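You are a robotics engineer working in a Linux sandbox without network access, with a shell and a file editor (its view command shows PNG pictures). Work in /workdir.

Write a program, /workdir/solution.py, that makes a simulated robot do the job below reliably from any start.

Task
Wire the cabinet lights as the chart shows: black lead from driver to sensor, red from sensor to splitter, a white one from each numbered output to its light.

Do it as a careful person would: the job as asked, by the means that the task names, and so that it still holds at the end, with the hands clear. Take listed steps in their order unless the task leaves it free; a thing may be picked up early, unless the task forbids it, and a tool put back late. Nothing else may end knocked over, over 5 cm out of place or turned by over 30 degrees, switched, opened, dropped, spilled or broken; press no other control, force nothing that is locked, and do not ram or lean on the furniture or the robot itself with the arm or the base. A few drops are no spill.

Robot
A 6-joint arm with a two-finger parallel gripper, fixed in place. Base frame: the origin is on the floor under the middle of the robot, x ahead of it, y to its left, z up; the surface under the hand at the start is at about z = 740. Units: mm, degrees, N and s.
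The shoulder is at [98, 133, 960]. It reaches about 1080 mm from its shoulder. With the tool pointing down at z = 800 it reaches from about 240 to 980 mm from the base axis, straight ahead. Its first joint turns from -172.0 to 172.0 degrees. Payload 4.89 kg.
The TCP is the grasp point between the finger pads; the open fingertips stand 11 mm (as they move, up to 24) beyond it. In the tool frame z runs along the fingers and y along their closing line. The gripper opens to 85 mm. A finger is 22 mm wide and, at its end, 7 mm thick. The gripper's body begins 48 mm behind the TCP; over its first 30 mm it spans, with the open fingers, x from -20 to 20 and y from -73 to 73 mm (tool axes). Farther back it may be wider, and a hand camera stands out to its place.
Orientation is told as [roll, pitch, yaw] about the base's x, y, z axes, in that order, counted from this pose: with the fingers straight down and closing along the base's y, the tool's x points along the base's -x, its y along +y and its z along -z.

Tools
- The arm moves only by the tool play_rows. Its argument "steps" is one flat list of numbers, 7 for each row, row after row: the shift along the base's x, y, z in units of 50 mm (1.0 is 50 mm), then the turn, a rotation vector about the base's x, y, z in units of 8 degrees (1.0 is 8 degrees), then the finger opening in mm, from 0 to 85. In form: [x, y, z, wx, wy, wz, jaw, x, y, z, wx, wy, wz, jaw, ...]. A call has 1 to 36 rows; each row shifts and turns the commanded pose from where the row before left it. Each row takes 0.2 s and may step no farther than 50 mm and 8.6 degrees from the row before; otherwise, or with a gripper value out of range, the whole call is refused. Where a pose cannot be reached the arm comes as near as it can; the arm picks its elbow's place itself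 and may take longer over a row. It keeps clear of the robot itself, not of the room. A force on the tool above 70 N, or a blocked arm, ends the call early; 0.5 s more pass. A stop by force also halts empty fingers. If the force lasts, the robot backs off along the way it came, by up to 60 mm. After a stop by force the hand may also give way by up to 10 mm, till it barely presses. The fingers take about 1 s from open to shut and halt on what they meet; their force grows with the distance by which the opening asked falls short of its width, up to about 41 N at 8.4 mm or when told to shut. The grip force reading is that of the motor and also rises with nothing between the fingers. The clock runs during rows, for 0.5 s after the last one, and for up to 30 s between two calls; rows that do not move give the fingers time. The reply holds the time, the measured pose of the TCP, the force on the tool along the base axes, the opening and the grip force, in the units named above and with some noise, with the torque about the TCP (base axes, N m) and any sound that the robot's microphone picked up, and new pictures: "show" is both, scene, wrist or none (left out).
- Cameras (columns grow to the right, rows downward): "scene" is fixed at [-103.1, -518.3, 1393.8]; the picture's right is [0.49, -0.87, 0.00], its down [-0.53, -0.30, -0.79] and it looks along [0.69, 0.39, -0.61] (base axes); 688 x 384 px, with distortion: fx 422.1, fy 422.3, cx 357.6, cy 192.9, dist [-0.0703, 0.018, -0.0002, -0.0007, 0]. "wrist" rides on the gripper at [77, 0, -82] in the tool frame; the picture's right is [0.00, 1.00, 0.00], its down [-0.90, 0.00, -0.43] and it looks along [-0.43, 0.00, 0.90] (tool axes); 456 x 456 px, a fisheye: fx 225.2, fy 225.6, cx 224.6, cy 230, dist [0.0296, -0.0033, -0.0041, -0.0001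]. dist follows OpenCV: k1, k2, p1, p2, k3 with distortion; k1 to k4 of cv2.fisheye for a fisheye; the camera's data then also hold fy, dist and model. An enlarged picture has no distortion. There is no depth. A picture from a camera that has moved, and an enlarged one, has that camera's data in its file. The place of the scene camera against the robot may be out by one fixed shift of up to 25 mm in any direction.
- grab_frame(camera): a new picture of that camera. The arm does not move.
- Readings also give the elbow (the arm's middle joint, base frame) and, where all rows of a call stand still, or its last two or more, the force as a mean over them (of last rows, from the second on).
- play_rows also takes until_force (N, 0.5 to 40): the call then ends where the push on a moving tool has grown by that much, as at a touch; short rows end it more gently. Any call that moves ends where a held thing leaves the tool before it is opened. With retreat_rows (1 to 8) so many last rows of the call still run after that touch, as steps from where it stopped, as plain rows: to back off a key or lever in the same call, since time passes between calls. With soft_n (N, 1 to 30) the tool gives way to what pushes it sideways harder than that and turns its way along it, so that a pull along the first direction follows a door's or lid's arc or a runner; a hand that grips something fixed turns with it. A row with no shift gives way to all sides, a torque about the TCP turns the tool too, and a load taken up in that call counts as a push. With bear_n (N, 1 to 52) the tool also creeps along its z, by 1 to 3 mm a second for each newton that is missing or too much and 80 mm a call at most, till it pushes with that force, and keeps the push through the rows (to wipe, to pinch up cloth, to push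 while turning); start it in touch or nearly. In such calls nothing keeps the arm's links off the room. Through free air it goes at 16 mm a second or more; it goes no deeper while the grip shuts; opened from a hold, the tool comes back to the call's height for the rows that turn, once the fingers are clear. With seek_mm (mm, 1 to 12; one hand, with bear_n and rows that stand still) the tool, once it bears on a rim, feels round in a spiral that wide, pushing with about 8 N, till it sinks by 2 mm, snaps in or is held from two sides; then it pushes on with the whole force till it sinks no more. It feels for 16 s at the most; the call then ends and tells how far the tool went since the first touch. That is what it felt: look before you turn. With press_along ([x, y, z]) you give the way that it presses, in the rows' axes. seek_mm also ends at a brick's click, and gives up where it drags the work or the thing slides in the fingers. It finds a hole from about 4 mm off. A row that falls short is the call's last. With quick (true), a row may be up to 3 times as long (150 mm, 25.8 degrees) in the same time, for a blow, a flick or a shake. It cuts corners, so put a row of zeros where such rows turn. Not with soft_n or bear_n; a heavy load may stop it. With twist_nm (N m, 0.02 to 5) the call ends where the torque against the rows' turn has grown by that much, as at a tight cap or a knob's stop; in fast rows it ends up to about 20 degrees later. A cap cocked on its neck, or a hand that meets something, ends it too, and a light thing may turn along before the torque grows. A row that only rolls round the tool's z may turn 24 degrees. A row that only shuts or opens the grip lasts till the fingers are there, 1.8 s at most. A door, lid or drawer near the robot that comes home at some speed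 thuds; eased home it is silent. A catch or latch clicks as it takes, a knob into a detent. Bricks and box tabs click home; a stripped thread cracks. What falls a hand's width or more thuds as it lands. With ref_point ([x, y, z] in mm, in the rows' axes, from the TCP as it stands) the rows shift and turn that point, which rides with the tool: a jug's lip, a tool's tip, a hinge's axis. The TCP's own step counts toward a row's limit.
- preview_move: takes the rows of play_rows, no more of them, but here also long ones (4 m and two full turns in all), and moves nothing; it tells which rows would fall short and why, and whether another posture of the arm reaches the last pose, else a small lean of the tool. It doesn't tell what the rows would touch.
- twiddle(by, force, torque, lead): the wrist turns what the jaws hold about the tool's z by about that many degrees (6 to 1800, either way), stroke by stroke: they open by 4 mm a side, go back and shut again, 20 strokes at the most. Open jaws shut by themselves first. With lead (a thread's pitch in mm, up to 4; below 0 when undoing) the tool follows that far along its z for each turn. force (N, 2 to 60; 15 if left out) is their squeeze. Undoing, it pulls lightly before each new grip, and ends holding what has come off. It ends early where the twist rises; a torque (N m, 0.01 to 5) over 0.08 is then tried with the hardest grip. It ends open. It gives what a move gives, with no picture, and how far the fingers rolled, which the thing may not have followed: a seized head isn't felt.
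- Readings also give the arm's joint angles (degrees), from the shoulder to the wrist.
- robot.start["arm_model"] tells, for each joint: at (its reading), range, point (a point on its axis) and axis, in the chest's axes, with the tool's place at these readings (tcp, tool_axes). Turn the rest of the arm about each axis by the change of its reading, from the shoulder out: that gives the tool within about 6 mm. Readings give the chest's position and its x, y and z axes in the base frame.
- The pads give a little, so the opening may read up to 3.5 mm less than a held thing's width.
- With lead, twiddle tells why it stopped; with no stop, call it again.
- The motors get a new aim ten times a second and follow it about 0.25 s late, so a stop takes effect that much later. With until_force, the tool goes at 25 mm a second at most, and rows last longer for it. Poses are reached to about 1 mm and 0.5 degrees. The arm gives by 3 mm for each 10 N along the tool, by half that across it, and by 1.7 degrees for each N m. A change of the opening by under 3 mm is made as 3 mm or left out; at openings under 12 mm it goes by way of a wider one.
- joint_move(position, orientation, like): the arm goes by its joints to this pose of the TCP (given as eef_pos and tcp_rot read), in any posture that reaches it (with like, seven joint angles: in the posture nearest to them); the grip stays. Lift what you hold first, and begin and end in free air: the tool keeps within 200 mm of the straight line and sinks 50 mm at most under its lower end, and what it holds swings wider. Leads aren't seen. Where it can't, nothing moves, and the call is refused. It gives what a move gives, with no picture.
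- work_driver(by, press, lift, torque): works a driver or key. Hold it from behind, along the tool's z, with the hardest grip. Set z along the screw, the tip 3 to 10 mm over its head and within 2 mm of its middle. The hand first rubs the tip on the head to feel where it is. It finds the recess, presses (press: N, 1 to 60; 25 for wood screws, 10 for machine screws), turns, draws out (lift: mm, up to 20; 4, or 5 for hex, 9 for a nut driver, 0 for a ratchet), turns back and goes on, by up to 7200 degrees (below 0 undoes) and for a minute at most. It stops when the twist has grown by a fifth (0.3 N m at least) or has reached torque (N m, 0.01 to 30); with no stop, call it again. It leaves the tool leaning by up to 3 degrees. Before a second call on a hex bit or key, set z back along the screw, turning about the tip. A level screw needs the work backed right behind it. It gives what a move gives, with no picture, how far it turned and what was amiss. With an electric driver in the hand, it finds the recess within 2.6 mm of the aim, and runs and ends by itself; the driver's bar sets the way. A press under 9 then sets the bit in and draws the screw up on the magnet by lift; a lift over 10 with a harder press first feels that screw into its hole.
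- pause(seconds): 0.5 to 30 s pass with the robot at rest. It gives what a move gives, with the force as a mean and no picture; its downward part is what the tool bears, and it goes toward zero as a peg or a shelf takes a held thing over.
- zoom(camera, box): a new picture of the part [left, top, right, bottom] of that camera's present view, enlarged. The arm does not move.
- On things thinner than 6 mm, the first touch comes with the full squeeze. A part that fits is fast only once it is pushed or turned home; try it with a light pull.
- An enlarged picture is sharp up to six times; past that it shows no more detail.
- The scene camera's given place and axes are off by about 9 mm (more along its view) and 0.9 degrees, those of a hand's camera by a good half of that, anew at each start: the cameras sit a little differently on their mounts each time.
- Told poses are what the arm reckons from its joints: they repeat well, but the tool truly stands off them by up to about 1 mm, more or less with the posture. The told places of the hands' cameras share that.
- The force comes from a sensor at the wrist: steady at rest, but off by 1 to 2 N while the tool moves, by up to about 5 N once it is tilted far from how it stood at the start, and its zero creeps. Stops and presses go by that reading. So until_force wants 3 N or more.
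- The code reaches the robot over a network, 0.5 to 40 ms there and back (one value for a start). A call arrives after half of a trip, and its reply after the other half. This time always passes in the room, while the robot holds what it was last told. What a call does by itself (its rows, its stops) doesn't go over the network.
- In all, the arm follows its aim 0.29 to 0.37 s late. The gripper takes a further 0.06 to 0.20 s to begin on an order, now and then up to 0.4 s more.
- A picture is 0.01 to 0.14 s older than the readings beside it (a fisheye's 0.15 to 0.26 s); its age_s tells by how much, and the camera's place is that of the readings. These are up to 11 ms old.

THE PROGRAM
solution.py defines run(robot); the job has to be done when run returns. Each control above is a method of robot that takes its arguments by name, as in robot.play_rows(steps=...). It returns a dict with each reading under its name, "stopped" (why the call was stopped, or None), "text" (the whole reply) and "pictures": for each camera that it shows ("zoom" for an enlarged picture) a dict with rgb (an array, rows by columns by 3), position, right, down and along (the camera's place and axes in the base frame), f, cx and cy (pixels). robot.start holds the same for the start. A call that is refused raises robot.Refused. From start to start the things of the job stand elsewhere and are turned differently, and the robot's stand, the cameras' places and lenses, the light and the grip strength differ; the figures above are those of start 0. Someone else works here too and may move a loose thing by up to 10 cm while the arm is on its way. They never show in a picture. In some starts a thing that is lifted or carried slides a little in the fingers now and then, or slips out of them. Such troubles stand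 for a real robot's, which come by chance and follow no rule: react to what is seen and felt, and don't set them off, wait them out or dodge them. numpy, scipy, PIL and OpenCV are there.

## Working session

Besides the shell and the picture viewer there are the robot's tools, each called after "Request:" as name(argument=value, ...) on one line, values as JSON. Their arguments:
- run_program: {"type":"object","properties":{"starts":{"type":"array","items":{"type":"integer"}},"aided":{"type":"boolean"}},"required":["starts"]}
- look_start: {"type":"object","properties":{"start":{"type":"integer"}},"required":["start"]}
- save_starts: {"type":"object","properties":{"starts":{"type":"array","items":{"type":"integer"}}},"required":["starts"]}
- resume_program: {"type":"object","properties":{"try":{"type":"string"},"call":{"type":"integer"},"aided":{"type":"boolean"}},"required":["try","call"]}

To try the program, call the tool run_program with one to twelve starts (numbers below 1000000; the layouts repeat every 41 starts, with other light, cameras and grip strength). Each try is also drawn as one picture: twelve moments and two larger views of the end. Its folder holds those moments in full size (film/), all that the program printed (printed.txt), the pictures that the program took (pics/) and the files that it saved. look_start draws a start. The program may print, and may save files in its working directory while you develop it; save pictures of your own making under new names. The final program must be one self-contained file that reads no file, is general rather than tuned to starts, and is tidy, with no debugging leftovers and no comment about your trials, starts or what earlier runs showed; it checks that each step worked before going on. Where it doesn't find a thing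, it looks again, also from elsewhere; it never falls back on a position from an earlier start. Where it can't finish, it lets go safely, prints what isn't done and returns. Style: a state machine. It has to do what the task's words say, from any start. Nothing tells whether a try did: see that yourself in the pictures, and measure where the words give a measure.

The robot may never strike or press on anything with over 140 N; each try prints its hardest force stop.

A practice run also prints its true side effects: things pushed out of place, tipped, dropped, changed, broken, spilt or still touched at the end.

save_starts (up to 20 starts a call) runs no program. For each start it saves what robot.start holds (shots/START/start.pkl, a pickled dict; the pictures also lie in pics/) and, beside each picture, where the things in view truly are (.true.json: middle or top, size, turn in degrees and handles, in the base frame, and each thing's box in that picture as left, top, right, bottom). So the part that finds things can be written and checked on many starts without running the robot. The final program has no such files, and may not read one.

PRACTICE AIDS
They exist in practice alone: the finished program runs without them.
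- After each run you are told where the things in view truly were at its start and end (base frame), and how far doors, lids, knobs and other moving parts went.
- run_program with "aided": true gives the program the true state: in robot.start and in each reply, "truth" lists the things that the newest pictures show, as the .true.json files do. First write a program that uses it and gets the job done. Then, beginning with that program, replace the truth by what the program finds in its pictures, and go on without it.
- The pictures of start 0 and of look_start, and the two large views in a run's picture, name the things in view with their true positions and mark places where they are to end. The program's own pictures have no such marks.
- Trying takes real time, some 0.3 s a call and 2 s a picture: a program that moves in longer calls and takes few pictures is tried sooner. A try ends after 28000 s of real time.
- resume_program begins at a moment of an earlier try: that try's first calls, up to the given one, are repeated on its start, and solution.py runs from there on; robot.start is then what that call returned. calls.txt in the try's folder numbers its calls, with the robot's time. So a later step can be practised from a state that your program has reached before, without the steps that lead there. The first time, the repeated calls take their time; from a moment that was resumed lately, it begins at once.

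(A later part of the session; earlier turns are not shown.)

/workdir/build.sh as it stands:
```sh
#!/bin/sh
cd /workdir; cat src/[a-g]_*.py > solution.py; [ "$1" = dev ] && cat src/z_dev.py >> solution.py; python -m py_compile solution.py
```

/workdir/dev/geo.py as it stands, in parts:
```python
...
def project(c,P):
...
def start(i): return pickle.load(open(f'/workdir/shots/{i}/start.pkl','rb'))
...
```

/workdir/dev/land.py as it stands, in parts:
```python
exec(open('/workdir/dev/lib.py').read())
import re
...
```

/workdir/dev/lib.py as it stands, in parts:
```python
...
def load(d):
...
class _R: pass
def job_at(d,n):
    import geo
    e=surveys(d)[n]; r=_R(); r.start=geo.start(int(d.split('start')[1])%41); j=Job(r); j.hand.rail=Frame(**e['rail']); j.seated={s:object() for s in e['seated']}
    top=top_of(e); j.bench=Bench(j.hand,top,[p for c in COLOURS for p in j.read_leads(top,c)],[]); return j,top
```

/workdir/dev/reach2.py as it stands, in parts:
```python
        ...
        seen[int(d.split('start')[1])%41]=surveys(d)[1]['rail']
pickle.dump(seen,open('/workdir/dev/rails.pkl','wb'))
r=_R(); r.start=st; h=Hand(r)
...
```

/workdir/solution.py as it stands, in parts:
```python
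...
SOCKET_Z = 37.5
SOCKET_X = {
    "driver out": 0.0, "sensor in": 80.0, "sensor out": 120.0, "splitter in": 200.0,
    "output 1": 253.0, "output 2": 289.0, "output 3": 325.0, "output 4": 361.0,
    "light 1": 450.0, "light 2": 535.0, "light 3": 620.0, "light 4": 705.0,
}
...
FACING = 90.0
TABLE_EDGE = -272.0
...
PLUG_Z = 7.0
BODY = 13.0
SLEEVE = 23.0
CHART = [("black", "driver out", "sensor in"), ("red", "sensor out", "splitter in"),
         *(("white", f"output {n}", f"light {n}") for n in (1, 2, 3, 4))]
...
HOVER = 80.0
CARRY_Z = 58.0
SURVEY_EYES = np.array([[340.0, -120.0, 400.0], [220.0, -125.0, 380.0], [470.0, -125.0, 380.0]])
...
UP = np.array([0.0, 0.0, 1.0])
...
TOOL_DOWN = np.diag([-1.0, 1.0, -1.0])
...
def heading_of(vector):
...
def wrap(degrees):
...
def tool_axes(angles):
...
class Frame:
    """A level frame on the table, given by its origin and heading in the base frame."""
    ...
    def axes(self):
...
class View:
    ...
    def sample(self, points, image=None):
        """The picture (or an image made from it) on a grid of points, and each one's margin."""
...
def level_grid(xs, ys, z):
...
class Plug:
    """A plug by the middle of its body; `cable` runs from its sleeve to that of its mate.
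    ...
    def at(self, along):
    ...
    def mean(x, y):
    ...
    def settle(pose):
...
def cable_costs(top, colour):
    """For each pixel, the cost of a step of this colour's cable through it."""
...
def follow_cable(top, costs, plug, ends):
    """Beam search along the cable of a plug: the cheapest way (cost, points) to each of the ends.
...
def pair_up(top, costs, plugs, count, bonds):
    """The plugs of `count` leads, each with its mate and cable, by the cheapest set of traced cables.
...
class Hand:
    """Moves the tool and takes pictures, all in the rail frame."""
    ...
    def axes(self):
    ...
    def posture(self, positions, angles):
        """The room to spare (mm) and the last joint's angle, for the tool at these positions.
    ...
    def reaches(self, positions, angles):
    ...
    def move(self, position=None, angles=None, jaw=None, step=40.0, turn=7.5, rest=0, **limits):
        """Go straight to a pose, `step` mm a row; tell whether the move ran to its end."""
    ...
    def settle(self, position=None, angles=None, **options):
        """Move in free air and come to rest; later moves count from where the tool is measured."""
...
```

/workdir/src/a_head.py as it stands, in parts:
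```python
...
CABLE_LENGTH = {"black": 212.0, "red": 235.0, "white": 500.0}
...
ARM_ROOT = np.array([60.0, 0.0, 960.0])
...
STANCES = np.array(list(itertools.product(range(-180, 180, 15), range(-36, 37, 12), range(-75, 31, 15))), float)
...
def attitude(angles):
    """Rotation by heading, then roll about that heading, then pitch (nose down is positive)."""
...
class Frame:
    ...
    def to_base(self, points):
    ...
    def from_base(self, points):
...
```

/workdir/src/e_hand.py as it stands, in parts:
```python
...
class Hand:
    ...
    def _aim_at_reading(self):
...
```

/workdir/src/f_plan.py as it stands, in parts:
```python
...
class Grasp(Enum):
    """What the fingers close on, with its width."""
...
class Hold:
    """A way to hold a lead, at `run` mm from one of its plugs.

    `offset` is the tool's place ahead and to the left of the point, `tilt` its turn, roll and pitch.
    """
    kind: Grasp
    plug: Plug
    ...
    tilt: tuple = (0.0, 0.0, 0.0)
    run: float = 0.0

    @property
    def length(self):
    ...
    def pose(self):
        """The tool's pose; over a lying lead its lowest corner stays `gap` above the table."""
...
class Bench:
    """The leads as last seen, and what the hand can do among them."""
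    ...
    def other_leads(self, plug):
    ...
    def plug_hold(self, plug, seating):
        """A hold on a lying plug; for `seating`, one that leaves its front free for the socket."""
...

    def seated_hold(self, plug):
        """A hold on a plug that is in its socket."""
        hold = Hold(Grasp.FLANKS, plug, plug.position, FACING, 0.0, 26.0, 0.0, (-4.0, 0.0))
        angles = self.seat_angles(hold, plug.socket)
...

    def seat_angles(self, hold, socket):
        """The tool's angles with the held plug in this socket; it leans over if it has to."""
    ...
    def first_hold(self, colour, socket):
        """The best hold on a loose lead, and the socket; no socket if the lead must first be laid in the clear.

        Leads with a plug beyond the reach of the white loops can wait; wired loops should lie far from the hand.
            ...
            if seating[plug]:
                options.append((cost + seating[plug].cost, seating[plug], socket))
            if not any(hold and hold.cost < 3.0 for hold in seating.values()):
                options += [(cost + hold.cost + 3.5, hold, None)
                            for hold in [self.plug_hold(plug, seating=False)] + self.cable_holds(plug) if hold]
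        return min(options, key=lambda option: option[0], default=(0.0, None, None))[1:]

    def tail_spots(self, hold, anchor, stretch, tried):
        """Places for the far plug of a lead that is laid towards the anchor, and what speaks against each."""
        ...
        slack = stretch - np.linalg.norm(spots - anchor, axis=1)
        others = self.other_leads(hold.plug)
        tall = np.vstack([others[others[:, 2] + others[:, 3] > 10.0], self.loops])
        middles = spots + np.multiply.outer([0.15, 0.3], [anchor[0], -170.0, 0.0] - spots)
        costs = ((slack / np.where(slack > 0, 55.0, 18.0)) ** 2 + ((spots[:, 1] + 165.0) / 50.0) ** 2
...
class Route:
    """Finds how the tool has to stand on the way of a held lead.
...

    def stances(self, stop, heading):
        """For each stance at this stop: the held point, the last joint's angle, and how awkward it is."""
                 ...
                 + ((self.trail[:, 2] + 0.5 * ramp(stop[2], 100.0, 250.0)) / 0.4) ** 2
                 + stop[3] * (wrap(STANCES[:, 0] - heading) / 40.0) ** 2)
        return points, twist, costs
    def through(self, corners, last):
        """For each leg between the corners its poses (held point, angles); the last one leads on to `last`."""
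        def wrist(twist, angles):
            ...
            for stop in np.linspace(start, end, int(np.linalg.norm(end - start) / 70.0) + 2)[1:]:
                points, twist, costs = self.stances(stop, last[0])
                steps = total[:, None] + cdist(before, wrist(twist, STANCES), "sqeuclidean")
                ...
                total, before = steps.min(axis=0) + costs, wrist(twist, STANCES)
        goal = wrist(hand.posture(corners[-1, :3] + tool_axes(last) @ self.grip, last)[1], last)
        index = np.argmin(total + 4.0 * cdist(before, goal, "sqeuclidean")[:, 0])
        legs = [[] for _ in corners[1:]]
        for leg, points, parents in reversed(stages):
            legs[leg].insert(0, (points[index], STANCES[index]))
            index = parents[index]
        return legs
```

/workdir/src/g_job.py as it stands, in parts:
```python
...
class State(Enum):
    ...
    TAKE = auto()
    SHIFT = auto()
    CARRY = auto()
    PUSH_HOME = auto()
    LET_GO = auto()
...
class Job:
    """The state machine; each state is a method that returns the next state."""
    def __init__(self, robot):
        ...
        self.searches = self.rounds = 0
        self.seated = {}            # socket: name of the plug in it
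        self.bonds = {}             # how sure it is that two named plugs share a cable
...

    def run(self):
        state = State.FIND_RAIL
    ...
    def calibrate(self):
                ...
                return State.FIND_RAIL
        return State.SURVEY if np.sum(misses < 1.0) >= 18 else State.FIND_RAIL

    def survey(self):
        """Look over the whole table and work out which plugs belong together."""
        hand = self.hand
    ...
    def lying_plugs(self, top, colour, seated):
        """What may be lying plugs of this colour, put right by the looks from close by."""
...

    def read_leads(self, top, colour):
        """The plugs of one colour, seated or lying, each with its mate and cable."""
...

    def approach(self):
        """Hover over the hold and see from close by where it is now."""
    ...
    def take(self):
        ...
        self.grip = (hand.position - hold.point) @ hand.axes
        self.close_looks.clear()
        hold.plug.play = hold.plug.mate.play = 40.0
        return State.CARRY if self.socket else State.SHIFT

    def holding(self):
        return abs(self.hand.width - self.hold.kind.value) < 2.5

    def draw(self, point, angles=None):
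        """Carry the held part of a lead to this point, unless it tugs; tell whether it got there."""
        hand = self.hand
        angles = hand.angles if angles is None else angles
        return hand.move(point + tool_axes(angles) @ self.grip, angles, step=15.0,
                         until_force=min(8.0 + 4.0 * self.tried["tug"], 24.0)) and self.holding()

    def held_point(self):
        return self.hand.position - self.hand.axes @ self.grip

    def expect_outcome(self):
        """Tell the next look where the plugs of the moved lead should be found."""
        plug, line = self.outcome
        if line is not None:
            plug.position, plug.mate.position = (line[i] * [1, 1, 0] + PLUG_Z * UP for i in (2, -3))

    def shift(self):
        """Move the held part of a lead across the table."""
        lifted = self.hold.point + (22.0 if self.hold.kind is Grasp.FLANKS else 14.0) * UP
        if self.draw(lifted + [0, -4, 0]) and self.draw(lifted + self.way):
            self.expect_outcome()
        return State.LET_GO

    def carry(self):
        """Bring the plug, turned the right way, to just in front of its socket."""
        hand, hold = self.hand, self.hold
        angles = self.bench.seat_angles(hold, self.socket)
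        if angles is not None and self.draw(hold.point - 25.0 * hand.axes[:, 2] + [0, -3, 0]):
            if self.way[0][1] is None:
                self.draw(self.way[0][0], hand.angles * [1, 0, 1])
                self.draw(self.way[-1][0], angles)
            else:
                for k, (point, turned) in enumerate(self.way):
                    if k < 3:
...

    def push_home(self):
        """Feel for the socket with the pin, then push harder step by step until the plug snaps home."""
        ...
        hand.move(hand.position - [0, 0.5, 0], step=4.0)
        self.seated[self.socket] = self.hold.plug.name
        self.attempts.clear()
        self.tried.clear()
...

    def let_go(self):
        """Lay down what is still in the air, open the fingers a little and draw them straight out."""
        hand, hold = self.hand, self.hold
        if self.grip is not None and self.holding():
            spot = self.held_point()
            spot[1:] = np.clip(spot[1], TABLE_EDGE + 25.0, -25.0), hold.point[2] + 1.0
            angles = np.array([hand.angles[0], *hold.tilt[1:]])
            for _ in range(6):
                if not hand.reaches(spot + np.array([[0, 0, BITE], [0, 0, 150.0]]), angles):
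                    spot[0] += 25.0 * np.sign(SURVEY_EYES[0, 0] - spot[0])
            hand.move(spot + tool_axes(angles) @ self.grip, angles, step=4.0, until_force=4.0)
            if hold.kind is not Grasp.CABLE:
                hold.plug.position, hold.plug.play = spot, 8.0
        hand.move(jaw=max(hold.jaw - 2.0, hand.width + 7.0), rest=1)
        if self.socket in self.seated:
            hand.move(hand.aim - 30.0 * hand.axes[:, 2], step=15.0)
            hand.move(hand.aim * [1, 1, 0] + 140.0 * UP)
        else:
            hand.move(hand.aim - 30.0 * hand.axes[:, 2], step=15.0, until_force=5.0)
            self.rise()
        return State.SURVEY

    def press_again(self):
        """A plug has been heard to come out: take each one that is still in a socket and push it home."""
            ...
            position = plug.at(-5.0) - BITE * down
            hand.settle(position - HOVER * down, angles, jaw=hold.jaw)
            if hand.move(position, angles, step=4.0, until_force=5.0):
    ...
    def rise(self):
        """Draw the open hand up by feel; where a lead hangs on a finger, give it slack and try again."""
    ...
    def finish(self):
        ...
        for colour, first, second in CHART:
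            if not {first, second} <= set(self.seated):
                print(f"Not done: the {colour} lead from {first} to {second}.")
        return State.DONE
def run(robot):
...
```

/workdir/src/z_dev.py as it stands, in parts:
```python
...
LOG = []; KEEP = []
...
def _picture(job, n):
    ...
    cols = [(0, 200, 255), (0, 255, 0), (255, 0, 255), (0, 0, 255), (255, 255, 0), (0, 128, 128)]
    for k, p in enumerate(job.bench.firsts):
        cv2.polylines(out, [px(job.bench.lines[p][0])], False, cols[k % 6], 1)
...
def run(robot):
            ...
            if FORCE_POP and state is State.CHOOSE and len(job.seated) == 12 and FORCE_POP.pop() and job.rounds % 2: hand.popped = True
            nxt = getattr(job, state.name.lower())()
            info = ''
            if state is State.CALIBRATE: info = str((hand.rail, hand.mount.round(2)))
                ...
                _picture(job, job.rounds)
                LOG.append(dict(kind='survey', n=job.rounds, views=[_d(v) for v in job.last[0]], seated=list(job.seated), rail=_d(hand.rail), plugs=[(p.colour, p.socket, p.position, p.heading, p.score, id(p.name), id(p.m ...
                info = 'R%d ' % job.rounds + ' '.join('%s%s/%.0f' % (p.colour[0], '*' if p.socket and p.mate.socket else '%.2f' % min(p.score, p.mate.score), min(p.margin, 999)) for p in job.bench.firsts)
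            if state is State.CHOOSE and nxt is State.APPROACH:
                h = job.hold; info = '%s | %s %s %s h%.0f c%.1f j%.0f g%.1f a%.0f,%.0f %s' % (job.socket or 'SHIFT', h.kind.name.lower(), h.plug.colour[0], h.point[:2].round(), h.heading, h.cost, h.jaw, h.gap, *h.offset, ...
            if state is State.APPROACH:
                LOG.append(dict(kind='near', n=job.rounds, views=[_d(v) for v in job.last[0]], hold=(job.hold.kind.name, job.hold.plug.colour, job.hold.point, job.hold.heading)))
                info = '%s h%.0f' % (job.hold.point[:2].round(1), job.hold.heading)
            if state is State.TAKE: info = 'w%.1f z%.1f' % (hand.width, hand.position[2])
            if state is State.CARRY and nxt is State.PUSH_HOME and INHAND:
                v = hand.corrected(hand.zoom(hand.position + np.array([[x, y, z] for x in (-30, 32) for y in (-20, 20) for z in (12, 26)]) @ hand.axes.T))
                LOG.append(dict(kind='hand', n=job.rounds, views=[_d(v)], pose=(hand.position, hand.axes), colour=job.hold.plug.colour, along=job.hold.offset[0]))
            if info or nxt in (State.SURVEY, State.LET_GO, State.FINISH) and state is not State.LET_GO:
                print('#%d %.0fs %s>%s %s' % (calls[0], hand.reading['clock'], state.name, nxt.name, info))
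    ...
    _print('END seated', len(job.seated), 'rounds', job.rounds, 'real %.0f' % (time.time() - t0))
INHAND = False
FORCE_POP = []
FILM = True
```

```bash
cd /workdir; python - <<'E'
def sub(path, old, new):
    s=open(path).read(); assert s.count(old)==1,(path,old,s.count(old)); open(path,'w').write(s.replace(old,new))
def between(path,a,b,new):
    s=open(path).read(); i=s.index(a); j=s.index(b,i); open(path,'w').write(s[:i]+new+s[j:])
f='src/f_plan.py'
sub(f,'''    `offset` is the tool's place ahead and to the left of the point, `tilt` its turn, roll and pitch.
''','''    `offset` is the tool's place ahead and to the left of the point, `tilt` its turn, roll and pitch;
    `seat` is the tool's angles at the socket, if the plug can be pushed in with this hold.
''')
sub(f,'    run: float = 0.0\n','    run: float = 0.0\n    seat: np.ndarray = None\n')
between(f,'    def seated_hold','    def seat_angles','''    def seated_hold(self, plug, socket):
        """A hold on a plug that is in a socket, to bring it to this one."""
        hold = Hold(Grasp.FLANKS, plug, plug.position, FACING, 0.0, 26.0, 0.0, (-4.0, 0.0))
        angles = self.seat_angles(hold, plug.socket)
        return replace(hold, tilt=(0.0, 0.0 if angles is None else angles[1], 0.0), seat=self.seat_angles(hold, socket))

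    def seating_hold(self, plug, socket):
        """A hold on a lying plug with which the arm can push it into this socket."""
        hold = self.plug_hold(plug, seating=True)
        seat = self.seat_angles(hold, socket) if hold else None
        return None if seat is None else replace(hold, seat=seat)

''')
sub(f,'''"""The best hold on a loose lead, and the socket; no socket if the lead must first be laid in the clear.
''','''"""The best hold on a loose lead: for this socket if it can be, or else to lay the lead in the clear.
''')
sub(f,'seating[plug], socket))','seating[plug]))')
sub(f,'(cost + hold.cost + 3.5, hold, None)','(cost + hold.cost + 3.5, hold)')
sub(f,'default=(0.0, None, None))[1:]','default=(0.0, None))[1]')
between(f,'    def tail_spots','        others = self.other_leads(hold.plug)','''    def tail_spots(self, hold, socket, tried):
        """Places for the far plug of a lead that is laid towards this socket, and what speaks against each."""
        x, side = SOCKET_X[socket], -1.0 if hold.plug.colour == "white" else 1.0
        spots = level_grid(x + side * np.arange(90.0, 500.0, 15.0), np.arange(-215.0, -109.0, 15.0), 0.0).reshape(-1, 3)
        slack = hold.length - 76.0 - np.linalg.norm(spots - [x, -BODY - SLEEVE, 0.0], axis=1)
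''')
sub(f,'[anchor[0], -170.0, 0.0] - spots','[x, -170.0, 0.0] - spots')
sub(f,'def stances(self, stop, heading):','def stances(self, stop):')
sub(f,'(wrap(STANCES[:, 0] - heading) / 40.0) ** 2','(wrap(heading_of(-self.trail) - FACING) / 40.0) ** 2')
sub(f,'self.stances(stop, last[0])','self.stances(stop)')
sub(f,'''        goal = wrist(hand.posture(corners[-1, :3] + tool_axes(last) @ self.grip, last)[1], last)
        index = np.argmin(total + 4.0 * cdist(before, goal, "sqeuclidean")[:, 0])
        legs = [[] for _ in corners[1:]]
''','''        if last is not None:
            goal = wrist(hand.posture(corners[-1, :3] + tool_axes(last) @ self.grip, last)[1], last)
            total += 4.0 * cdist(before, goal, "sqeuclidean")[:, 0]
        index, legs = total.argmin(), [[] for _ in corners[1:]]
''')
sub(f,'''        return legs

''','''        return legs

    def plan(self, start, hold, socket, spots, costs):
        """The spot for the tail, the poses that draw the lead up, and those that lay it down from there."""
        top = hold.length + 65.0
        best = np.argsort(costs)[:90]
        spot = spots[min(best, key=lambda i: costs[i] + 0.5 * self.stances(np.r_[spots[i, :2], top, 1.0])[2].min())]
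        inward = np.clip(SURVEY_EYES[0, 0] - start[0], -0.4 * top, 0.4 * top) * (hold.plug.colour == "white")
        corners = np.array([[*start, 0.0], [start[0] + inward, np.clip(start[1], -190.0, -100.0), top, 0.0],
                            [*spot[:2], top, 1.0], [*spot[:2], hold.length - 5.0, 1.0],
                            [SOCKET_X[socket], -140.0 if hold.seat is None else -75.0, 90.0, 0.0]])
        up, across, sink, down = self.through(corners, hold.seat)
        return spot, (up, across, sink + down)

''')

g='src/g_job.py'
sub(g,'''    SHIFT = auto()
    CARRY = auto()
''','''    UNPLUG = auto()
    HOIST = auto()
    LAY = auto()
    SWING = auto()
    LINE_UP = auto()
''')
between(g,'        self.seated = {}','    def run(self)','''        self.seated = set()         # the sockets that have their plugs
        self.spots = {}             # socket: where the tails of the leads laid towards it were put
        self.bystanders = []        # the plugs that lay on the table when the last lead was taken up
        self.close_looks = []       # (plug as surveyed, plug as seen from close by or None)
        self.attempts = []          # tool positions of the holds tried since a plug last went in
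        self.tried = Counter()      # other set-backs since then
        self.way_back = []          # the tool's poses since the held lead last lay at ease
        self.bench = self.hold = self.socket = self.grip = self.spot = self.legs = None

''')
between(g,'    def read_leads','    def approach','''    def surcharge(self, anchor, tail):
        """What speaks against this lying plug being the tail of that seated one."""
        if anchor.socket not in self.spots:
            return 0.0
        unmoved = any(np.linalg.norm(tail.position - plug.position) < 4.0 for plug in self.bystanders)
        miss = np.linalg.norm(tail.position - self.spots[anchor.socket][-1])
        return 12.0 * np.log1p((miss / 40.0) ** 2) + 60.0 * unmoved

    def read_leads(self, top, colour):
        """The plugs of one colour, seated or lying, each with its mate and cable."""
        links = [link for c, *link in CHART if c == colour]
        seated = {s: Plug.seated(colour, s) for link in links for s in link if s in self.seated}
        for socket, plug in list(seated.items()):
            if top.sample(plug.at(-np.arange(14.0, 24.0))[None])[0][..., :3].sum(axis=-1).mean() < 0.4:
                del seated[socket]
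                self.seated.remove(socket)
        lying = self.lying_plugs(top, colour, seated.values())[:2 * len(links) - len(seated) + 2]
        costs, wired = cable_costs(top, colour), []
        taken = np.zeros_like(costs)
        for first, second in ([seated.pop(s) for s in link] for link in links if set(link) <= set(seated)):
            ways = follow_cable(top, costs, first, [second])
            first.mate, second.mate = second, first
            first.cable = ways.get(second, ways[None])[1]
            second.cable = first.cable[::-1]
            cv2.polylines(taken, [top.project(first.cable).round().astype(np.int32)], False, 0.6, 9)
            wired += [first, second]
        return wired + pair_up(top, np.maximum(costs, taken), list(seated.values()) + lying,
                               len(links) - len(wired) // 2, self.surcharge)

    def choose(self):
        """Decide on the next hold: the tail of a lead that is half done, or else a loose lead.

        Where a tail is in doubt or cannot be taken, its lead is unplugged and laid anew.
        """
        bench, looks = self.bench, self.tried["look"]
        if self.hand.popped:
            return State.PRESS_AGAIN
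        colour, *sockets = next((link for link in CHART if not set(link[1:]) <= self.seated), [None])
        if not sockets:
            return State.FINISH
        self.socket = next(socket for socket in sockets if socket not in self.seated)
        anchor = next((plug for plug in bench.plugs if plug.socket in sockets), None)
        if not anchor:
            self.hold = bench.first_hold(colour, self.socket)
        else:
            self.hold = bench.seating_hold(anchor.mate, self.socket) if anchor.margin > 20.0 else None
        if self.hold and self.hold.cost < 5.0 + 1.5 * looks:
            return State.APPROACH
        if anchor and looks >= 2:
            self.hold, self.socket = bench.seated_hold(anchor, sockets[0]), sockets[0]
            return State.APPROACH
        self.tried["look"] += 1
        return State.SURVEY if looks < 8 else State.FINISH

''')
sub(g,'''            return State.SURVEY
        low, high = hold''','''            return State.SURVEY
        if hold.plug.socket:
            return State.TAKE
        low, high = hold''')
between(g,'        self.close_looks.clear()','    def push_home','''        self.close_looks.clear()
        self.way_back.clear()
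        if hold.plug.socket:
            return State.UNPLUG
        return State.SWING if hold.plug.mate.socket else State.HOIST

    def holding(self):
        return abs(self.hand.width - self.hold.kind.value) < 2.5

    def held_point(self):
        return self.hand.position - self.hand.axes @ self.grip

    def draw(self, point, angles=None):
        """Carry the held part of a lead to this point by feel; tell whether it came without a tug."""
        hand = self.hand
        angles = hand.angles if angles is None else angles
        self.way_back.append((hand.aim, hand.angles))
        hand.move(point + tool_axes(angles) @ self.grip, angles, step=15.0,
                  until_force=min(7.0 + 3.0 * self.tried["tug"], 19.0))
        self.tried["tug"] += bool(hand.reading["stopped"])
        return self.holding() and not hand.reading["stopped"]

    def lift(self, height):
        return self.draw(self.held_point() - height * self.hand.axes[:, 2] + [0, -3, 0])

    def unplug(self):
        """Pull the held plug straight out of its socket."""
        hand = self.hand
        hand.move(hand.aim + [0, -55, 0], step=3.0, rest=2)
        if not self.holding() or self.held_point()[1] > -55.0:
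            self.grip = None
            return State.LET_GO
        self.seated.remove(self.hold.plug.socket)
        hand.popped = False
        return State.HOIST

    def hoist(self):
        """Draw the lead up, out from among the others, until it hangs free."""
        if not self.lift(65.0):
            return State.LET_GO
        spots, costs = self.bench.tail_spots(self.hold, self.socket, self.spots.get(self.socket, ()))
        route = Route(self.hand, self.hold, self.grip)
        self.spot, self.legs = route.plan(self.held_point(), self.hold, self.socket, spots, costs)
        return State.LAY if all(self.draw(*pose) for pose in self.legs[0]) else State.LET_GO

    def lay(self):
        """Set the hanging lead's tail on its spot and lay the cable from there towards the socket."""
        hand = self.hand
        self.way_back.clear()
        for leg in self.legs[1:]:
            hand.move(rest=6)
            for point, angles in leg:
                hand.move(point + tool_axes(angles) @ self.grip, angles, step=15.0, turn=4.0)
                if not self.holding():
                    return State.LET_GO
        if self.hold.seat is None:
            return State.LET_GO
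        self.spots.setdefault(self.socket, []).append(self.spot)
        self.bystanders = [plug for plug in self.bench.plugs if not plug.socket]
        return State.LINE_UP

    def swing(self):
        """Bring the tail of a lead round to its socket, low over the table."""
        hold, corner = self.hold, self.bench.corner(self.hold.plug, self.socket)
        clear = np.array([hold.point[0], min(hold.point[1], corner[1]), CARRY_Z])
        arrived = self.lift(25.0) and self.draw(clear, self.hand.angles * [1, 0, 1]) and self.draw(corner, hold.seat)
        return State.LINE_UP if arrived else State.LET_GO

    def line_up(self):
        """Bring the plug, turned the right way, to just in front of its socket."""
        mouth = np.array([SOCKET_X[self.socket], -BODY - 24.0, SOCKET_Z + 2.0])
        arrived = self.draw(mouth + [0, -26, 18], self.hold.seat) and self.draw(mouth)
        return State.PUSH_HOME if arrived and np.linalg.norm(self.held_point() - mouth) < 8.0 else State.LET_GO

''')
sub(g,'''        self.seated[self.socket] = self.hold.plug.name
''','''        self.seated.add(self.socket)
        self.spots = {socket: spots for socket, spots in self.spots.items() if socket == self.socket}
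''')
between(g,'    def let_go','    def press_again','''    def let_go(self):
        """Take back and lay down what is still in the air, open the fingers a little and draw them straight out."""
        hand, hold = self.hand, self.hold
        if self.grip is not None and self.holding():
            for position, angles in reversed(self.way_back):
                hand.move(position, angles, step=15.0, until_force=12.0)
            spot = self.held_point()
            spot[1:] = np.clip(spot[1], TABLE_EDGE + 15.0, -12.0), min(hold.point[2], PLUG_Z) + 1.0
            angles = np.array([hand.angles[0], *hold.tilt[1:]])
            for _ in range(8):
                if not hand.reaches(spot + tool_axes(angles) @ self.grip, angles):
                    spot[0] += 25.0 * np.sign(SURVEY_EYES[0, 0] - spot[0])
            hand.move(spot + tool_axes(angles) @ self.grip, angles, step=4.0, until_force=4.0)
        hand.move(jaw=max(hold.jaw - 2.0, hand.width + 7.0), rest=1)
        if self.socket in self.seated:
            hand.move(hand.aim - 30.0 * hand.axes[:, 2], step=15.0)
            hand.move(hand.aim * [1, 1, 0] + 140.0 * UP)
        else:
            hand.move(hand.aim - 30.0 * hand.axes[:, 2], step=15.0, until_force=5.0)
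            self.rise()
        return State.SURVEY

''')
between(g,'            hold = Hold(Grasp.FLANKS, plug, plug.position, FACING','            hand.settle(position - HOVER','''            hold = self.bench.seated_hold(plug, plug.socket)
            position, angles = hold.pose()
            down = tool_axes(angles)[:, 2]
''')
sub(g,'if not {first, second} <= set(self.seated):','if not {first, second} <= self.seated:')
sub(g,'lead from {first} to {second}','lead between {first} and {second}')

z='src/z_dev.py'
sub(z,'enumerate(job.bench.firsts)','enumerate(job.bench.solids)')
sub(z,"p.score, id(p.name), id(p.mate.name), p.margin)","p.score, id(p), id(p.mate), p.margin)")
sub(z,"rail=_d(hand.rail), plugs=","rail=_d(hand.rail), spots={k: list(v) for k, v in job.spots.items()}, by=[p.position for p in job.bystanders], plugs=")
sub(z,"for p in job.bench.firsts)","for p in job.bench.solids)")
between(z,"            if state is State.CHOOSE and nxt is State.APPROACH","            if state is State.TAKE",'''            if state is State.CHOOSE and nxt is State.APPROACH:
                h = job.hold; info = '%s%s | %s %s %s h%.0f c%.1f j%.0f g%.1f a%.0f,%.0f %s' % (job.socket, ' UNPLUG' if h.plug.socket else ' RELAY' if h.seat is None else '', h.kind.name.lower(), h.plug.colour[0], h.point[:2].round(), h.heading, h.cost, h.jaw, h.gap, *h.offset, h.tilt if any(h.tilt) else '') + (' run %.0f' % h.run if h.run else '')
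            if state is State.CHOOSE and nxt is State.SURVEY: info = 'LOOK ' + ('c%.1f' % job.hold.cost if job.hold else 'none')
            if state is State.HOIST and nxt is State.LAY:
                info = 'exp %s hang %s' % (job.spot[:2].round().astype(int).tolist(), job.legs[1][-1][1].astype(int).tolist())
            if state is State.APPROACH and not job.hold.plug.socket:
                LOG.append(dict(kind='near', n=job.rounds, views=[_d(v) for v in job.last[0]], hold=(job.hold.kind.name, job.hold.plug.colour, job.hold.point, job.hold.heading)))
                info = '%s h%.0f' % (job.hold.point[:2].round(1), job.hold.heading)
''')
between(z,"            if state is State.CARRY and nxt","            if info or nxt in","            if FILM and state in (State.HOIST, State.LAY): hand.robot.grab_frame(camera='scene')\n")
sub(z,"            nxt = getattr(job, state.name.lower())()\n","            if state is State.CHOOSE and (job.rounds > CAP or time.time() - t0 > 3000): print('CAPPED'); state = State.FINISH\n            if state is State.CHOOSE and job.rounds in FORCE_UNPLUG: job.tried['look'] = 2; [setattr(p, 'margin', 0.0) for p in job.bench.plugs]\n            nxt = getattr(job, state.name.lower())()\n")
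s=open(z).read(); s=s[:s.index('INHAND = False')]+'FORCE_POP = []\nFORCE_UNPLUG = ()\nFILM = False\nCAP = 26\n'; open(z,'w').write(s)
l='dev/lib.py'
sub(l,"j.seated={s:object() for s in e['seated']}","j.seated=set(e['seated']); j.spots=e.get('spots',{}); j.bystanders=[Plug('white',p,0.0) for p in e.get('by',[])]")
E
./build.sh dev; python -m pyflakes solution.py 2>/dev/null | head
cat > dev/t4.py <<'E'
exec(open('/workdir/dev/lib.py').read())
import geo
# twist check against the arm model
st=geo.start(0); m=st['arm_model']; J=m['joints']
r=_R(); r.start=st; h=Hand(r); h.rail=Frame(z=0.0)
rng=np.random.default_rng(0)
for k in range(12):
    q=np.array([j['at'] for j in J],float); d=rng.uniform(-1,1,len(q))*np.array([60,15,20,70,45,120] if len(q)==6 else [60,15,0,20,70,45,120])
    p=np.array(m['tcp'],float); A=np.array(m['tool_axes'],float).T
    for j,a in list(zip(J,d))[::-1]:
        R=Rotation.from_rotvec(np.array(j['axis'],float)*a,degrees=True).as_matrix(); p=R@(p-j['point'])+j['point']; A=R@A
    ang=Rotation.from_matrix(A@TOOL_DOWN).as_euler('ZXY',degrees=True)
    print((q+d).round(),ang.round(),np.round(h.posture(p+[0,0,960],ang),1))
E
cd dev; python t4.py
```

```text
Traceback (most recent call last):
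  File "/workdir/dev/t4.py", line 4, in <module>
    st=geo.start(0); m=st['arm_model']; J=m['joints']
                                          ~^^^^^^^^^^
KeyError: 'joints'
```

```bash
cd /workdir/dev; python -c "
import geo; m=geo.start(0)['arm_model']; print(m)" | cut -c1-1500
```

```text
{'at': [-16.21, -0.5, 0.0, 100.88, 100.43, 89.87, -16.05], 'range': [[-170.0, 170.0], [-95.0, 112.0], [0.0, 0.0], [2.0, 164.0], [-66.0, 273.0], [-170.0, 170.0], [-175.0, 175.0]], 'point': [[60.0, 0.0, 0.0], [98.5, 132.5, 0.0], [98.5, 132.5, 0.0], [58.4, 7.8, 425.0], [428.7, -99.9, 354.4], [464.1, 22.1, 354.4], [560.3, -5.6, 254.5]], 'axis': [[0.0, 0.0, 1.0], [0.2791, 0.9603, 0.0], [0.0, 0.0, 0.0], [0.2791, 0.9603, 0.0], [-0.2791, -0.9603, 0.0], [-0.9603, 0.2791, -0.0009], [0.0015, 0.002, -1.0]], 'slides': [False, False, False, False, False, False, False], 'tcp': [560.5, -5.3, 112.4], 'tool_axes': [[-1.0, 0.0027, -0.0015], [0.0027, 1.0, 0.002], [0.0015, 0.002, -1.0]]}
```

```bash
cd /workdir/dev; sed -i "s/J=m\['joints'\]/J=[dict(at=a,point=p,axis=x) for a,p,x in zip(m['at'],m['point'],m['axis'])]/" t4.py; python t4.py
cat > t5.py <<'E'
exec(open('/workdir/dev/lib.py').read())
# offline: choose + route for a logged survey
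def routed(j,verbose=True):
    hand,hold=j.hand,j.hold; pos,ang=hold.pose(); A=tool_axes(ang)
    hand.reading=dict(hand.reading,eef_pos=hand.rail.to_base(pos-65*A[:,2]),tcp_rot=Rotation.from_matrix(hand.rail.axes@attitude(ang)).as_euler('xyz',degrees=True))
    hand._aim_at_reading(); j.grip=(pos-hold.point)@A
    spots,costs=j.bench.tail_spots(hold,j.socket,())
    spot,legs=Route(hand,hold,j.grip).plan(j.held_point(),hold,j.socket,spots,costs)
    worst=[]; prev=(j.held_point(),ang)
    for k,leg in enumerate(legs+([(np.array([SOCKET_X[j.socket],-63,57.5]),hold.seat)],) if hold.seat is not None else legs):
        for p,a in leg:
            a0=prev[1]; a1=np.array([a0[0]+wrap(a[0]-a0[0]),a[1],a[2]])
            s=min(hand.posture(prev[0]+(p-prev[0])*t+tool_axes(a0+(a1-a0)*t)@j.grip,a0+(a1-a0)*t)[0] for t in (.25,.5,.75,1))
            worst.append(s); prev=(p,a1)
            if verbose: print('   ',k,p.round(),a,round(s),round(hand.posture(p+tool_axes(a)@j.grip,a)[1]))
    return spot,legs,min(worst)
if __name__=='__main__':
  for a in sys.argv[1:]:
    d,ns=a.split(':')
    for n in map(int,ns.split(',')):
        t0=time.time(); j,top=job_at(d,n); t1=time.time(); st=j.choose(); t2=time.time(); h=j.hold
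        print(d,n,st,j.socket,h and (h.kind.name,h.point.round(),round(h.heading),round(h.cost,1),h.tilt,h.seat),[round(p.margin) for p in j.bench.plugs if p.socket and not p.wired],'%.1f %.1f'%(t1-t0,t2-t1))
        if st is State.APPROACH and not h.plug.mate.socket:
            spot,legs,w=routed(j,'-q' not in d); print('  spot',spot,'%.1f'%(time.time()-t2))
E
python t5.py 022_start115:1,5,8,11,12
```

```text
[  0.  -7.   0.  82. 144. 127.  10.] [-38.  -3. -74.] [41.8  9.5]
[  11.    1.    0.  114.   31.  122. -128.] [-144.   55.  -80.] [  89.3 -128. ]
[  11.  -10.    0.  103.   72.   83. -129.] [141.  11. -18.] [  -7.6 -129.3]
[-61.   5.   0. 105.  84. 135.  99.] [-158.  -19.  -47.] [48.5 99.3]
[  6.   4.   0.  96.  49. 110. -10.] [28. -4. 54.] [117.3 -10. ]
[-39.  -1.   0. 118.  81.  96. -59.] [15. 28. 26.] [126.  -58.8]
[  -5.   -5.    0.  116.   62.  101. -116.] [124.  47. -19.] [  69.7 -115.9]
[  24.    8.    0.  116.   39.   75. -100.] [167.  78. -68.] [ 124.9 -100. ]
[ -22.    8.    0.   83.   87.   63. -114.] [ 89.  -7. -27.] [ 101.7 -114.3]
[  -7.   -7.    0.   89.  162.   78. -111.] [159. -69.  62.] [  59.8 -110.7]
[ -1.  12.   0. 119. 100.  83.  13.] [-15.  -1.  32.] [132.8  12.8]
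[ 43.  13.   0. 111. 100.  93.  53.] [ -6. -20.  13.] [134.7  52.5]
022_start115 1 State.APPROACH driver out ('FLANKS', array([-56., -34.,   7.]), 174, np.float64(1.2), (0, -10, 0), array([90.,  0.,  0.])) [] 5.5 0.0
    0 [-57. -59. 134.] [165.   0. -15.] 41 -30
    0 [-57. -73. 197.] [150.   0. -15.] 70 -13
    0 [-57. -86. 260.] [135.   0. -30.] 85 3
    0 [ -57. -100.  323.] [120.   0. -30.] 94 19
    1 [ -6. -97. 323.] [105.   0. -30.] 99 33
    1 [ 54. -94. 323.] [ 90.   0. -30.] 112 46
    1 [109. -91. 323.] [ 90.   0. -30.] 112 43
    1 [165. -87. 323.] [ 90.   0. -30.] 115 39
    2 [165. -87. 288.] [ 90.   0. -30.] 117 39
    2 [165. -87. 253.] [ 90.   0. -30.] 117 39
    2 [124. -78. 212.] [ 90.   0. -15.] 121 41
    2 [ 82. -77. 172.] [ 90.   0. -15.] 130 43
    2 [ 41. -76. 131.] [90.  0.  0.] 94 43
    2 [  0. -75.  90.] [90.  0.  0.] 69 45
    3 [  0. -63.  58.] [90.  0.  0.] 68 44
  spot [ 165. -155.    0.] 0.3
022_start115 5 State.APPROACH light 4 ('FLANKS', array([ 603., -238.,    7.]), -15, np.float64(0.4), (0, 0, 0), array([90.,  0.,  0.])) [] 5.9 0.0
    0 [ 576. -232.  132.] [  0.   0. -15.] 44 96
    0 [ 549. -227.  192.] [  0.   0. -30.] 45 112
    0 [ 522. -222.  252.] [  0.   0. -30.] 56 115
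    0 [ 495. -216.  312.] [  0.   0. -30.] 55 119
    0 [ 468. -211.  371.] [ 15.   0. -30.] 32 107
    0 [ 440. -206.  431.] [ 15.   0. -30.] 42 110
    0 [ 413. -201.  491.] [ 30.   0. -30.] 77 96
    0 [ 386. -195.  551.] [ 45.   0. -30.] 77 82
    0 [ 359. -190.  611.] [ 60.   0. -30.] 87 66
    1 [ 331. -162.  611.] [ 75.   0. -30.] 102 48
    1 [ 285. -132.  611.] [ 90.   0. -30.] 113 33
    2 [ 285. -132.  576.] [ 90.   0. -30.] 121 33
    2 [ 285. -132.  541.] [ 90.   0. -30.] 119 33
    2 [ 332. -126.  491.] [ 90.   0. -30.] 42 28
    2 [ 378. -114.  441.] [ 90.   0. -15.] 47 21
    2 [ 425. -108.  391.] [ 90.   0. -15.] 37 15
    2 [ 482. -104.  341.] [ 75.   0. -15.] 25 25
    2 [518. -97. 290.] [ 90.   0. -15.] 21 3
    2 [565. -92. 240.] [ 90.   0. -15.] 30 -3
    2 [612. -86. 190.] [ 90.   0. -15.] 61 -10
    2 [658. -81. 140.] [ 90.   0. -15.] 110 -16
    2 [705. -75.  90.] [90.  0.  0.] 134 -19
    3 [705. -63.  58.] [90.  0.  0.] 135 -19
  spot [ 285. -200.    0.] 0.4
022_start115 8 State.SURVEY output 3 None [18] 5.4 0.0
022_start115 11 State.APPROACH light 1 ('FLANKS', array([ 726., -113.,    7.]), -4, np.float64(0.8), (0, 0, 0), array([90.,  0.,  0.])) [] 5.0 0.0
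    0 [ 699. -113.  132.] [0. 0. 0.] 135 70
    0 [ 672. -113.  192.] [ 15.   0. -15.] 114 66
    0 [ 645. -113.  252.] [ 15.   0. -30.] 91 77
    0 [ 617. -113.  312.] [ 15.   0. -30.] 61 81
    0 [ 590. -113.  371.] [ 15.   0. -30.] 55 85
    0 [ 563. -113.  431.] [ 15.   0. -30.] 57 89
    0 [ 536. -113.  491.] [ 15.   0. -30.] 79 92
    0 [ 509. -113.  551.] [ 30.   0. -30.] 95 78
    0 [ 482. -113.  611.] [ 45.   0. -30.] 96 64
    1 [ 420. -117.  611.] [ 60.   0. -30.] 100 53
    1 [ 353. -120.  611.] [ 75.   0. -30.] 109 43
    1 [ 282. -122.  611.] [ 90.   0. -30.] 108 32
    1 [ 215. -124.  611.] [ 90.   0. -30.] 75 38
    1 [ 148. -127.  611.] [ 90.   0. -30.] 38 43
    1 [  82. -140.  611.] [ 90.   0. -45.] 42 46
    1 [   1. -147.  611.] [105.   0. -45.] 31 33
    2 [  15. -145.  576.] [ 90.   0. -45.] 28 50
    2 [  15. -145.  541.] [ 90.   0. -45.] 33 50
    2 [  58. -127.  496.] [ 90.   0. -30.] 52 48
    2 [ 102. -121.  451.] [ 90.   0. -30.] 72 46
    2 [ 146. -115.  406.] [ 90.   0. -30.] 113 42
    2 [ 189. -109.  361.] [ 90.   0. -30.] 115 39
    2 [ 232. -104.  316.] [ 90.   0. -30.] 118 35
    2 [276. -98. 270.] [ 90.   0. -30.] 120 31
    2 [320. -92. 225.] [ 90.   0. -30.] 123 27
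    2 [363. -85. 180.] [ 90.   0. -15.] 128 21
    2 [406. -80. 135.] [90.  0.  0.] 134 15
    2 [450. -75.  90.] [90.  0.  0.] 135 10
    3 [450. -63.  58.] [90.  0.  0.] 135 10
  spot [  15. -200.    0.] 0.5
022_start115 12 State.APPROACH output 1 ('FLANKS', array([ 130., -247.,    7.]), 148, np.float64(0.4), (0, 0, 0), array([90.,  0.,  0.])) [40] 4.4 0.0
```

```bash
cd /workdir/dev; cat > t6.py <<'E'
__name__='x'
exec(open('/workdir/dev/t5.py').read())
import geo
rails=pickle.load(open('rails.pkl','rb')); rng=np.random.default_rng(1)
r=_R(); r.start=geo.start(0)
for k,rail in sorted(rails.items()):
    out=[]
    for colour,socket in (('black','driver out'),('white','light 4'),('white','light 3'),('white','light 2'),('white','light 1')):
        for t in range(20):
            j=Job(r); j.hand.rail=Frame(**rail); j.socket=socket
            right=rng.random()<.5; x=rng.uniform(400,760) if right else rng.uniform(-120,200); hd=rng.uniform(-25,25)+(0 if right else 180)
            a=Plug(colour,np.array([x,rng.uniform(-240,-30),7.]),hd); L=CABLE_LENGTH[colour]; b=Plug(colour,a.at(-L-46),hd+180); a.mate,b.mate=b,a
            a.cable=a.at(-np.linspace(23,23+L,50)); b.cable=a.cable[::-1]
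            j.bench=Bench(j.hand,None,[a,b],[]); j.hold=j.bench.seating_hold(a,socket)
            if j.hold: break
        spot,legs,w=routed(j,False); out.append('%s %s %4.0f'%(spot[:2].astype(int).tolist(),legs[1][-1][1].astype(int).tolist(),w))
    print(k,j.hand.rail.from_base(ARM_ROOT)[:2].round(),' | '.join(out).replace(', ',','))
E
python t6.py
```

```text
Traceback (most recent call last):
  File "/workdir/dev/t6.py", line 2, in <module>
    exec(open('/workdir/dev/t5.py').read())
    ~~~~^^^^^^^^^^^^^^^^^^^^^^^^^^^^^^^^^^^
  File "<string>", line 1, in <module>
  File "<string>", line 2, in <module>
  File "/workdir/src/c_leads.py", line 3, in <module>
    @dataclass(eq=False)
     ~~~~~~~~~^^^^^^^^^^
AttributeError: 'NoneType' object has no attribute '__dict__'. Did you mean: '__dir__'?
```

```bash
cd /workdir/dev; sed -i '1d' t6.py; python t6.py
```

```text
1 [ 775. -466.] [120,-170] [90,0,-30]   35 | [255,-170] [90,0,-30]   27 | [170,-170] [90,0,-45]   25 | [100,-170] [105,0,-45]   26 | [0,-170] [105,12,-60]   29
5 [ 665. -674.] [120,-170] [90,0,-30]    7 | [255,-170] [90,0,-30]    9 | [170,-170] [90,0,-45]   21 | [85,-170] [105,0,-45]   36 | [15,-185] [105,12,-45]   25
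11 [ 715. -674.] [120,-170] [105,0,-30]   32 | [255,-170] [105,0,-30]   21 | [170,-170] [90,0,-45]   34 | [85,-170] [105,12,-45]   19 | [0,-170] [120,0,-60]   27
14 [ 615. -625.] [120,-170] [90,0,-30]   76 | [255,-170] [90,0,-30]    9 | [170,-170] [90,0,-30]    5 | [85,-170] [90,0,-45]   30 | [0,-170] [105,0,-45]   33
16 [ 666. -574.] [120,-170] [90,0,-30]   69 | [255,-170] [90,0,-30]   21 | [170,-170] [90,0,-30]   20 | [85,-170] [90,0,-45]   36 | [15,-170] [105,0,-45]   20
18 [ 825. -465.] [120,-170] [105,0,-30]   32 | [255,-170] [90,0,-30]   25 | [170,-170] [105,0,-45]   30 | [100,-170] [105,12,-45]   25 | [0,-170] [120,12,-60]   25
19 [ 715. -625.] [120,-170] [105,0,-30]   46 | [255,-170] [90,0,-30]   14 | [170,-170] [90,0,-45]   31 | [100,-170] [105,0,-45]   33 | [15,-170] [105,0,-60]   32
20 [ -64. -576.] [135,-155] [90,0,-15]   57 | [255,-170] [90,0,-30]   33 | [170,-155] [120,0,-30]   36 | [85,-170] [105,12,-30]   25 | [0,-170] [105,0,-15]   28
21 [ 615. -625.] [120,-170] [90,0,-45]   18 | [255,-170] [90,0,-30]    8 | [170,-170] [90,0,-30]    5 | [85,-170] [90,0,-45]   14 | [0,-170] [105,0,-45]   33
23 [ 715. -524.] [120,-170] [90,0,-30]   57 | [255,-170] [90,0,-30]   22 | [170,-170] [90,0,-30]   21 | [85,-170] [90,0,-45]   29 | [0,-170] [105,12,-45]   28
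25 [ 615. -674.] [120,-170] [105,0,-30]   42 | [255,-170] [90,0,-30]    9 | [170,-170] [90,0,-30]   29 | [85,-170] [90,0,-45]   31 | [0,-170] [90,0,-60]   18
26 [ 664. -574.] [120,-170] [90,0,-45]   29 | [255,-170] [90,0,-30]   21 | [170,-170] [90,0,-45]    8 | [85,-170] [90,0,-45]   40 | [15,-170] [105,0,-45]   25
27 [ 666. -575.] [120,-170] [90,0,-30]   69 | [255,-170] [90,0,-30]   22 | [170,-170] [90,0,-45]   15 | [85,-170] [90,0,-45]   36 | [0,-170] [90,0,-60]   34
28 [ 666. -625.] [120,-170] [90,0,-45]   24 | [255,-170] [90,0,-30]   14 | [170,-170] [90,0,-45]   20 | [85,-170] [90,0,-45]   34 | [0,-170] [105,12,-45]   29
29 [ 565. -575.] [120,-170] [90,0,-45]   17 | [255,-170] [90,0,-30]    4 | [170,-170] [90,0,-45]    0 | [85,-170] [90,0,-45]   24 | [0,-170] [90,0,-45]   27
30 [ 625. -665.] [120,-170] [90,0,-30]   37 | [255,-170] [90,0,-30]   55 | [170,-170] [90,0,-30]   29 | [85,-170] [90,0,-45]   28 | [0,-170] [120,0,-45]   26
31 [ 714. -676.] [120,-170] [90,0,-45]   25 | [255,-170] [90,0,-45]   12 | [170,-170] [90,0,-45]   38 | [85,-170] [105,12,-45]   25 | [0,-170] [120,0,-60]   27
32 [ 615. -524.] [120,-170] [90,0,-30]  112 | [255,-170] [90,0,-45]    9 | [170,-170] [90,0,-30]   12 | [85,-170] [90,0,-30]   36 | [0,-170] [90,0,-45]   27
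33 [ 675. -564.] [120,-170] [90,0,-30]   25 | [255,-170] [90,0,-30]   29 | [170,-170] [90,0,-45]   48 | [85,-170] [90,0,-45]   30 | [0,-170] [120,0,-45]   30
34 [ 715. -575.] [120,-170] [90,0,-45]   41 | [255,-170] [90,0,-30]    1 | [170,-170] [105,0,-30]   27 | [85,-170] [105,0,-45]   24 | [15,-170] [120,12,-45]   28
35 [ 565. -574.] [120,-170] [90,0,-30]  116 | [255,-170] [90,0,-30]    4 | [170,-170] [90,0,-30]   11 | [85,-170] [90,0,-45]    5 | [0,-170] [90,0,-45]   28
37 [ 615. -575.] [120,-170] [90,0,-45]   21 | [255,-170] [90,0,-30]   12 | [170,-170] [90,0,-45]   11 | [85,-170] [105,0,-30]   36 | [0,-170] [105,0,-45]   27
38 [  83. -682.] [120,-170] [90,0,-30]   27 | [255,-170] [90,0,-30]   29 | [170,-170] [90,0,-30]   35 | [85,-170] [90,0,-30]   55 | [0,-170] [90,0,-30]   34
39 [ 715. -524.] [120,-170] [105,0,-30]   58 | [255,-170] [90,0,-30]   22 | [170,-170] [90,0,-30]   31 | [85,-170] [90,0,-45]   26 | [0,-170] [105,12,-45]   28
```

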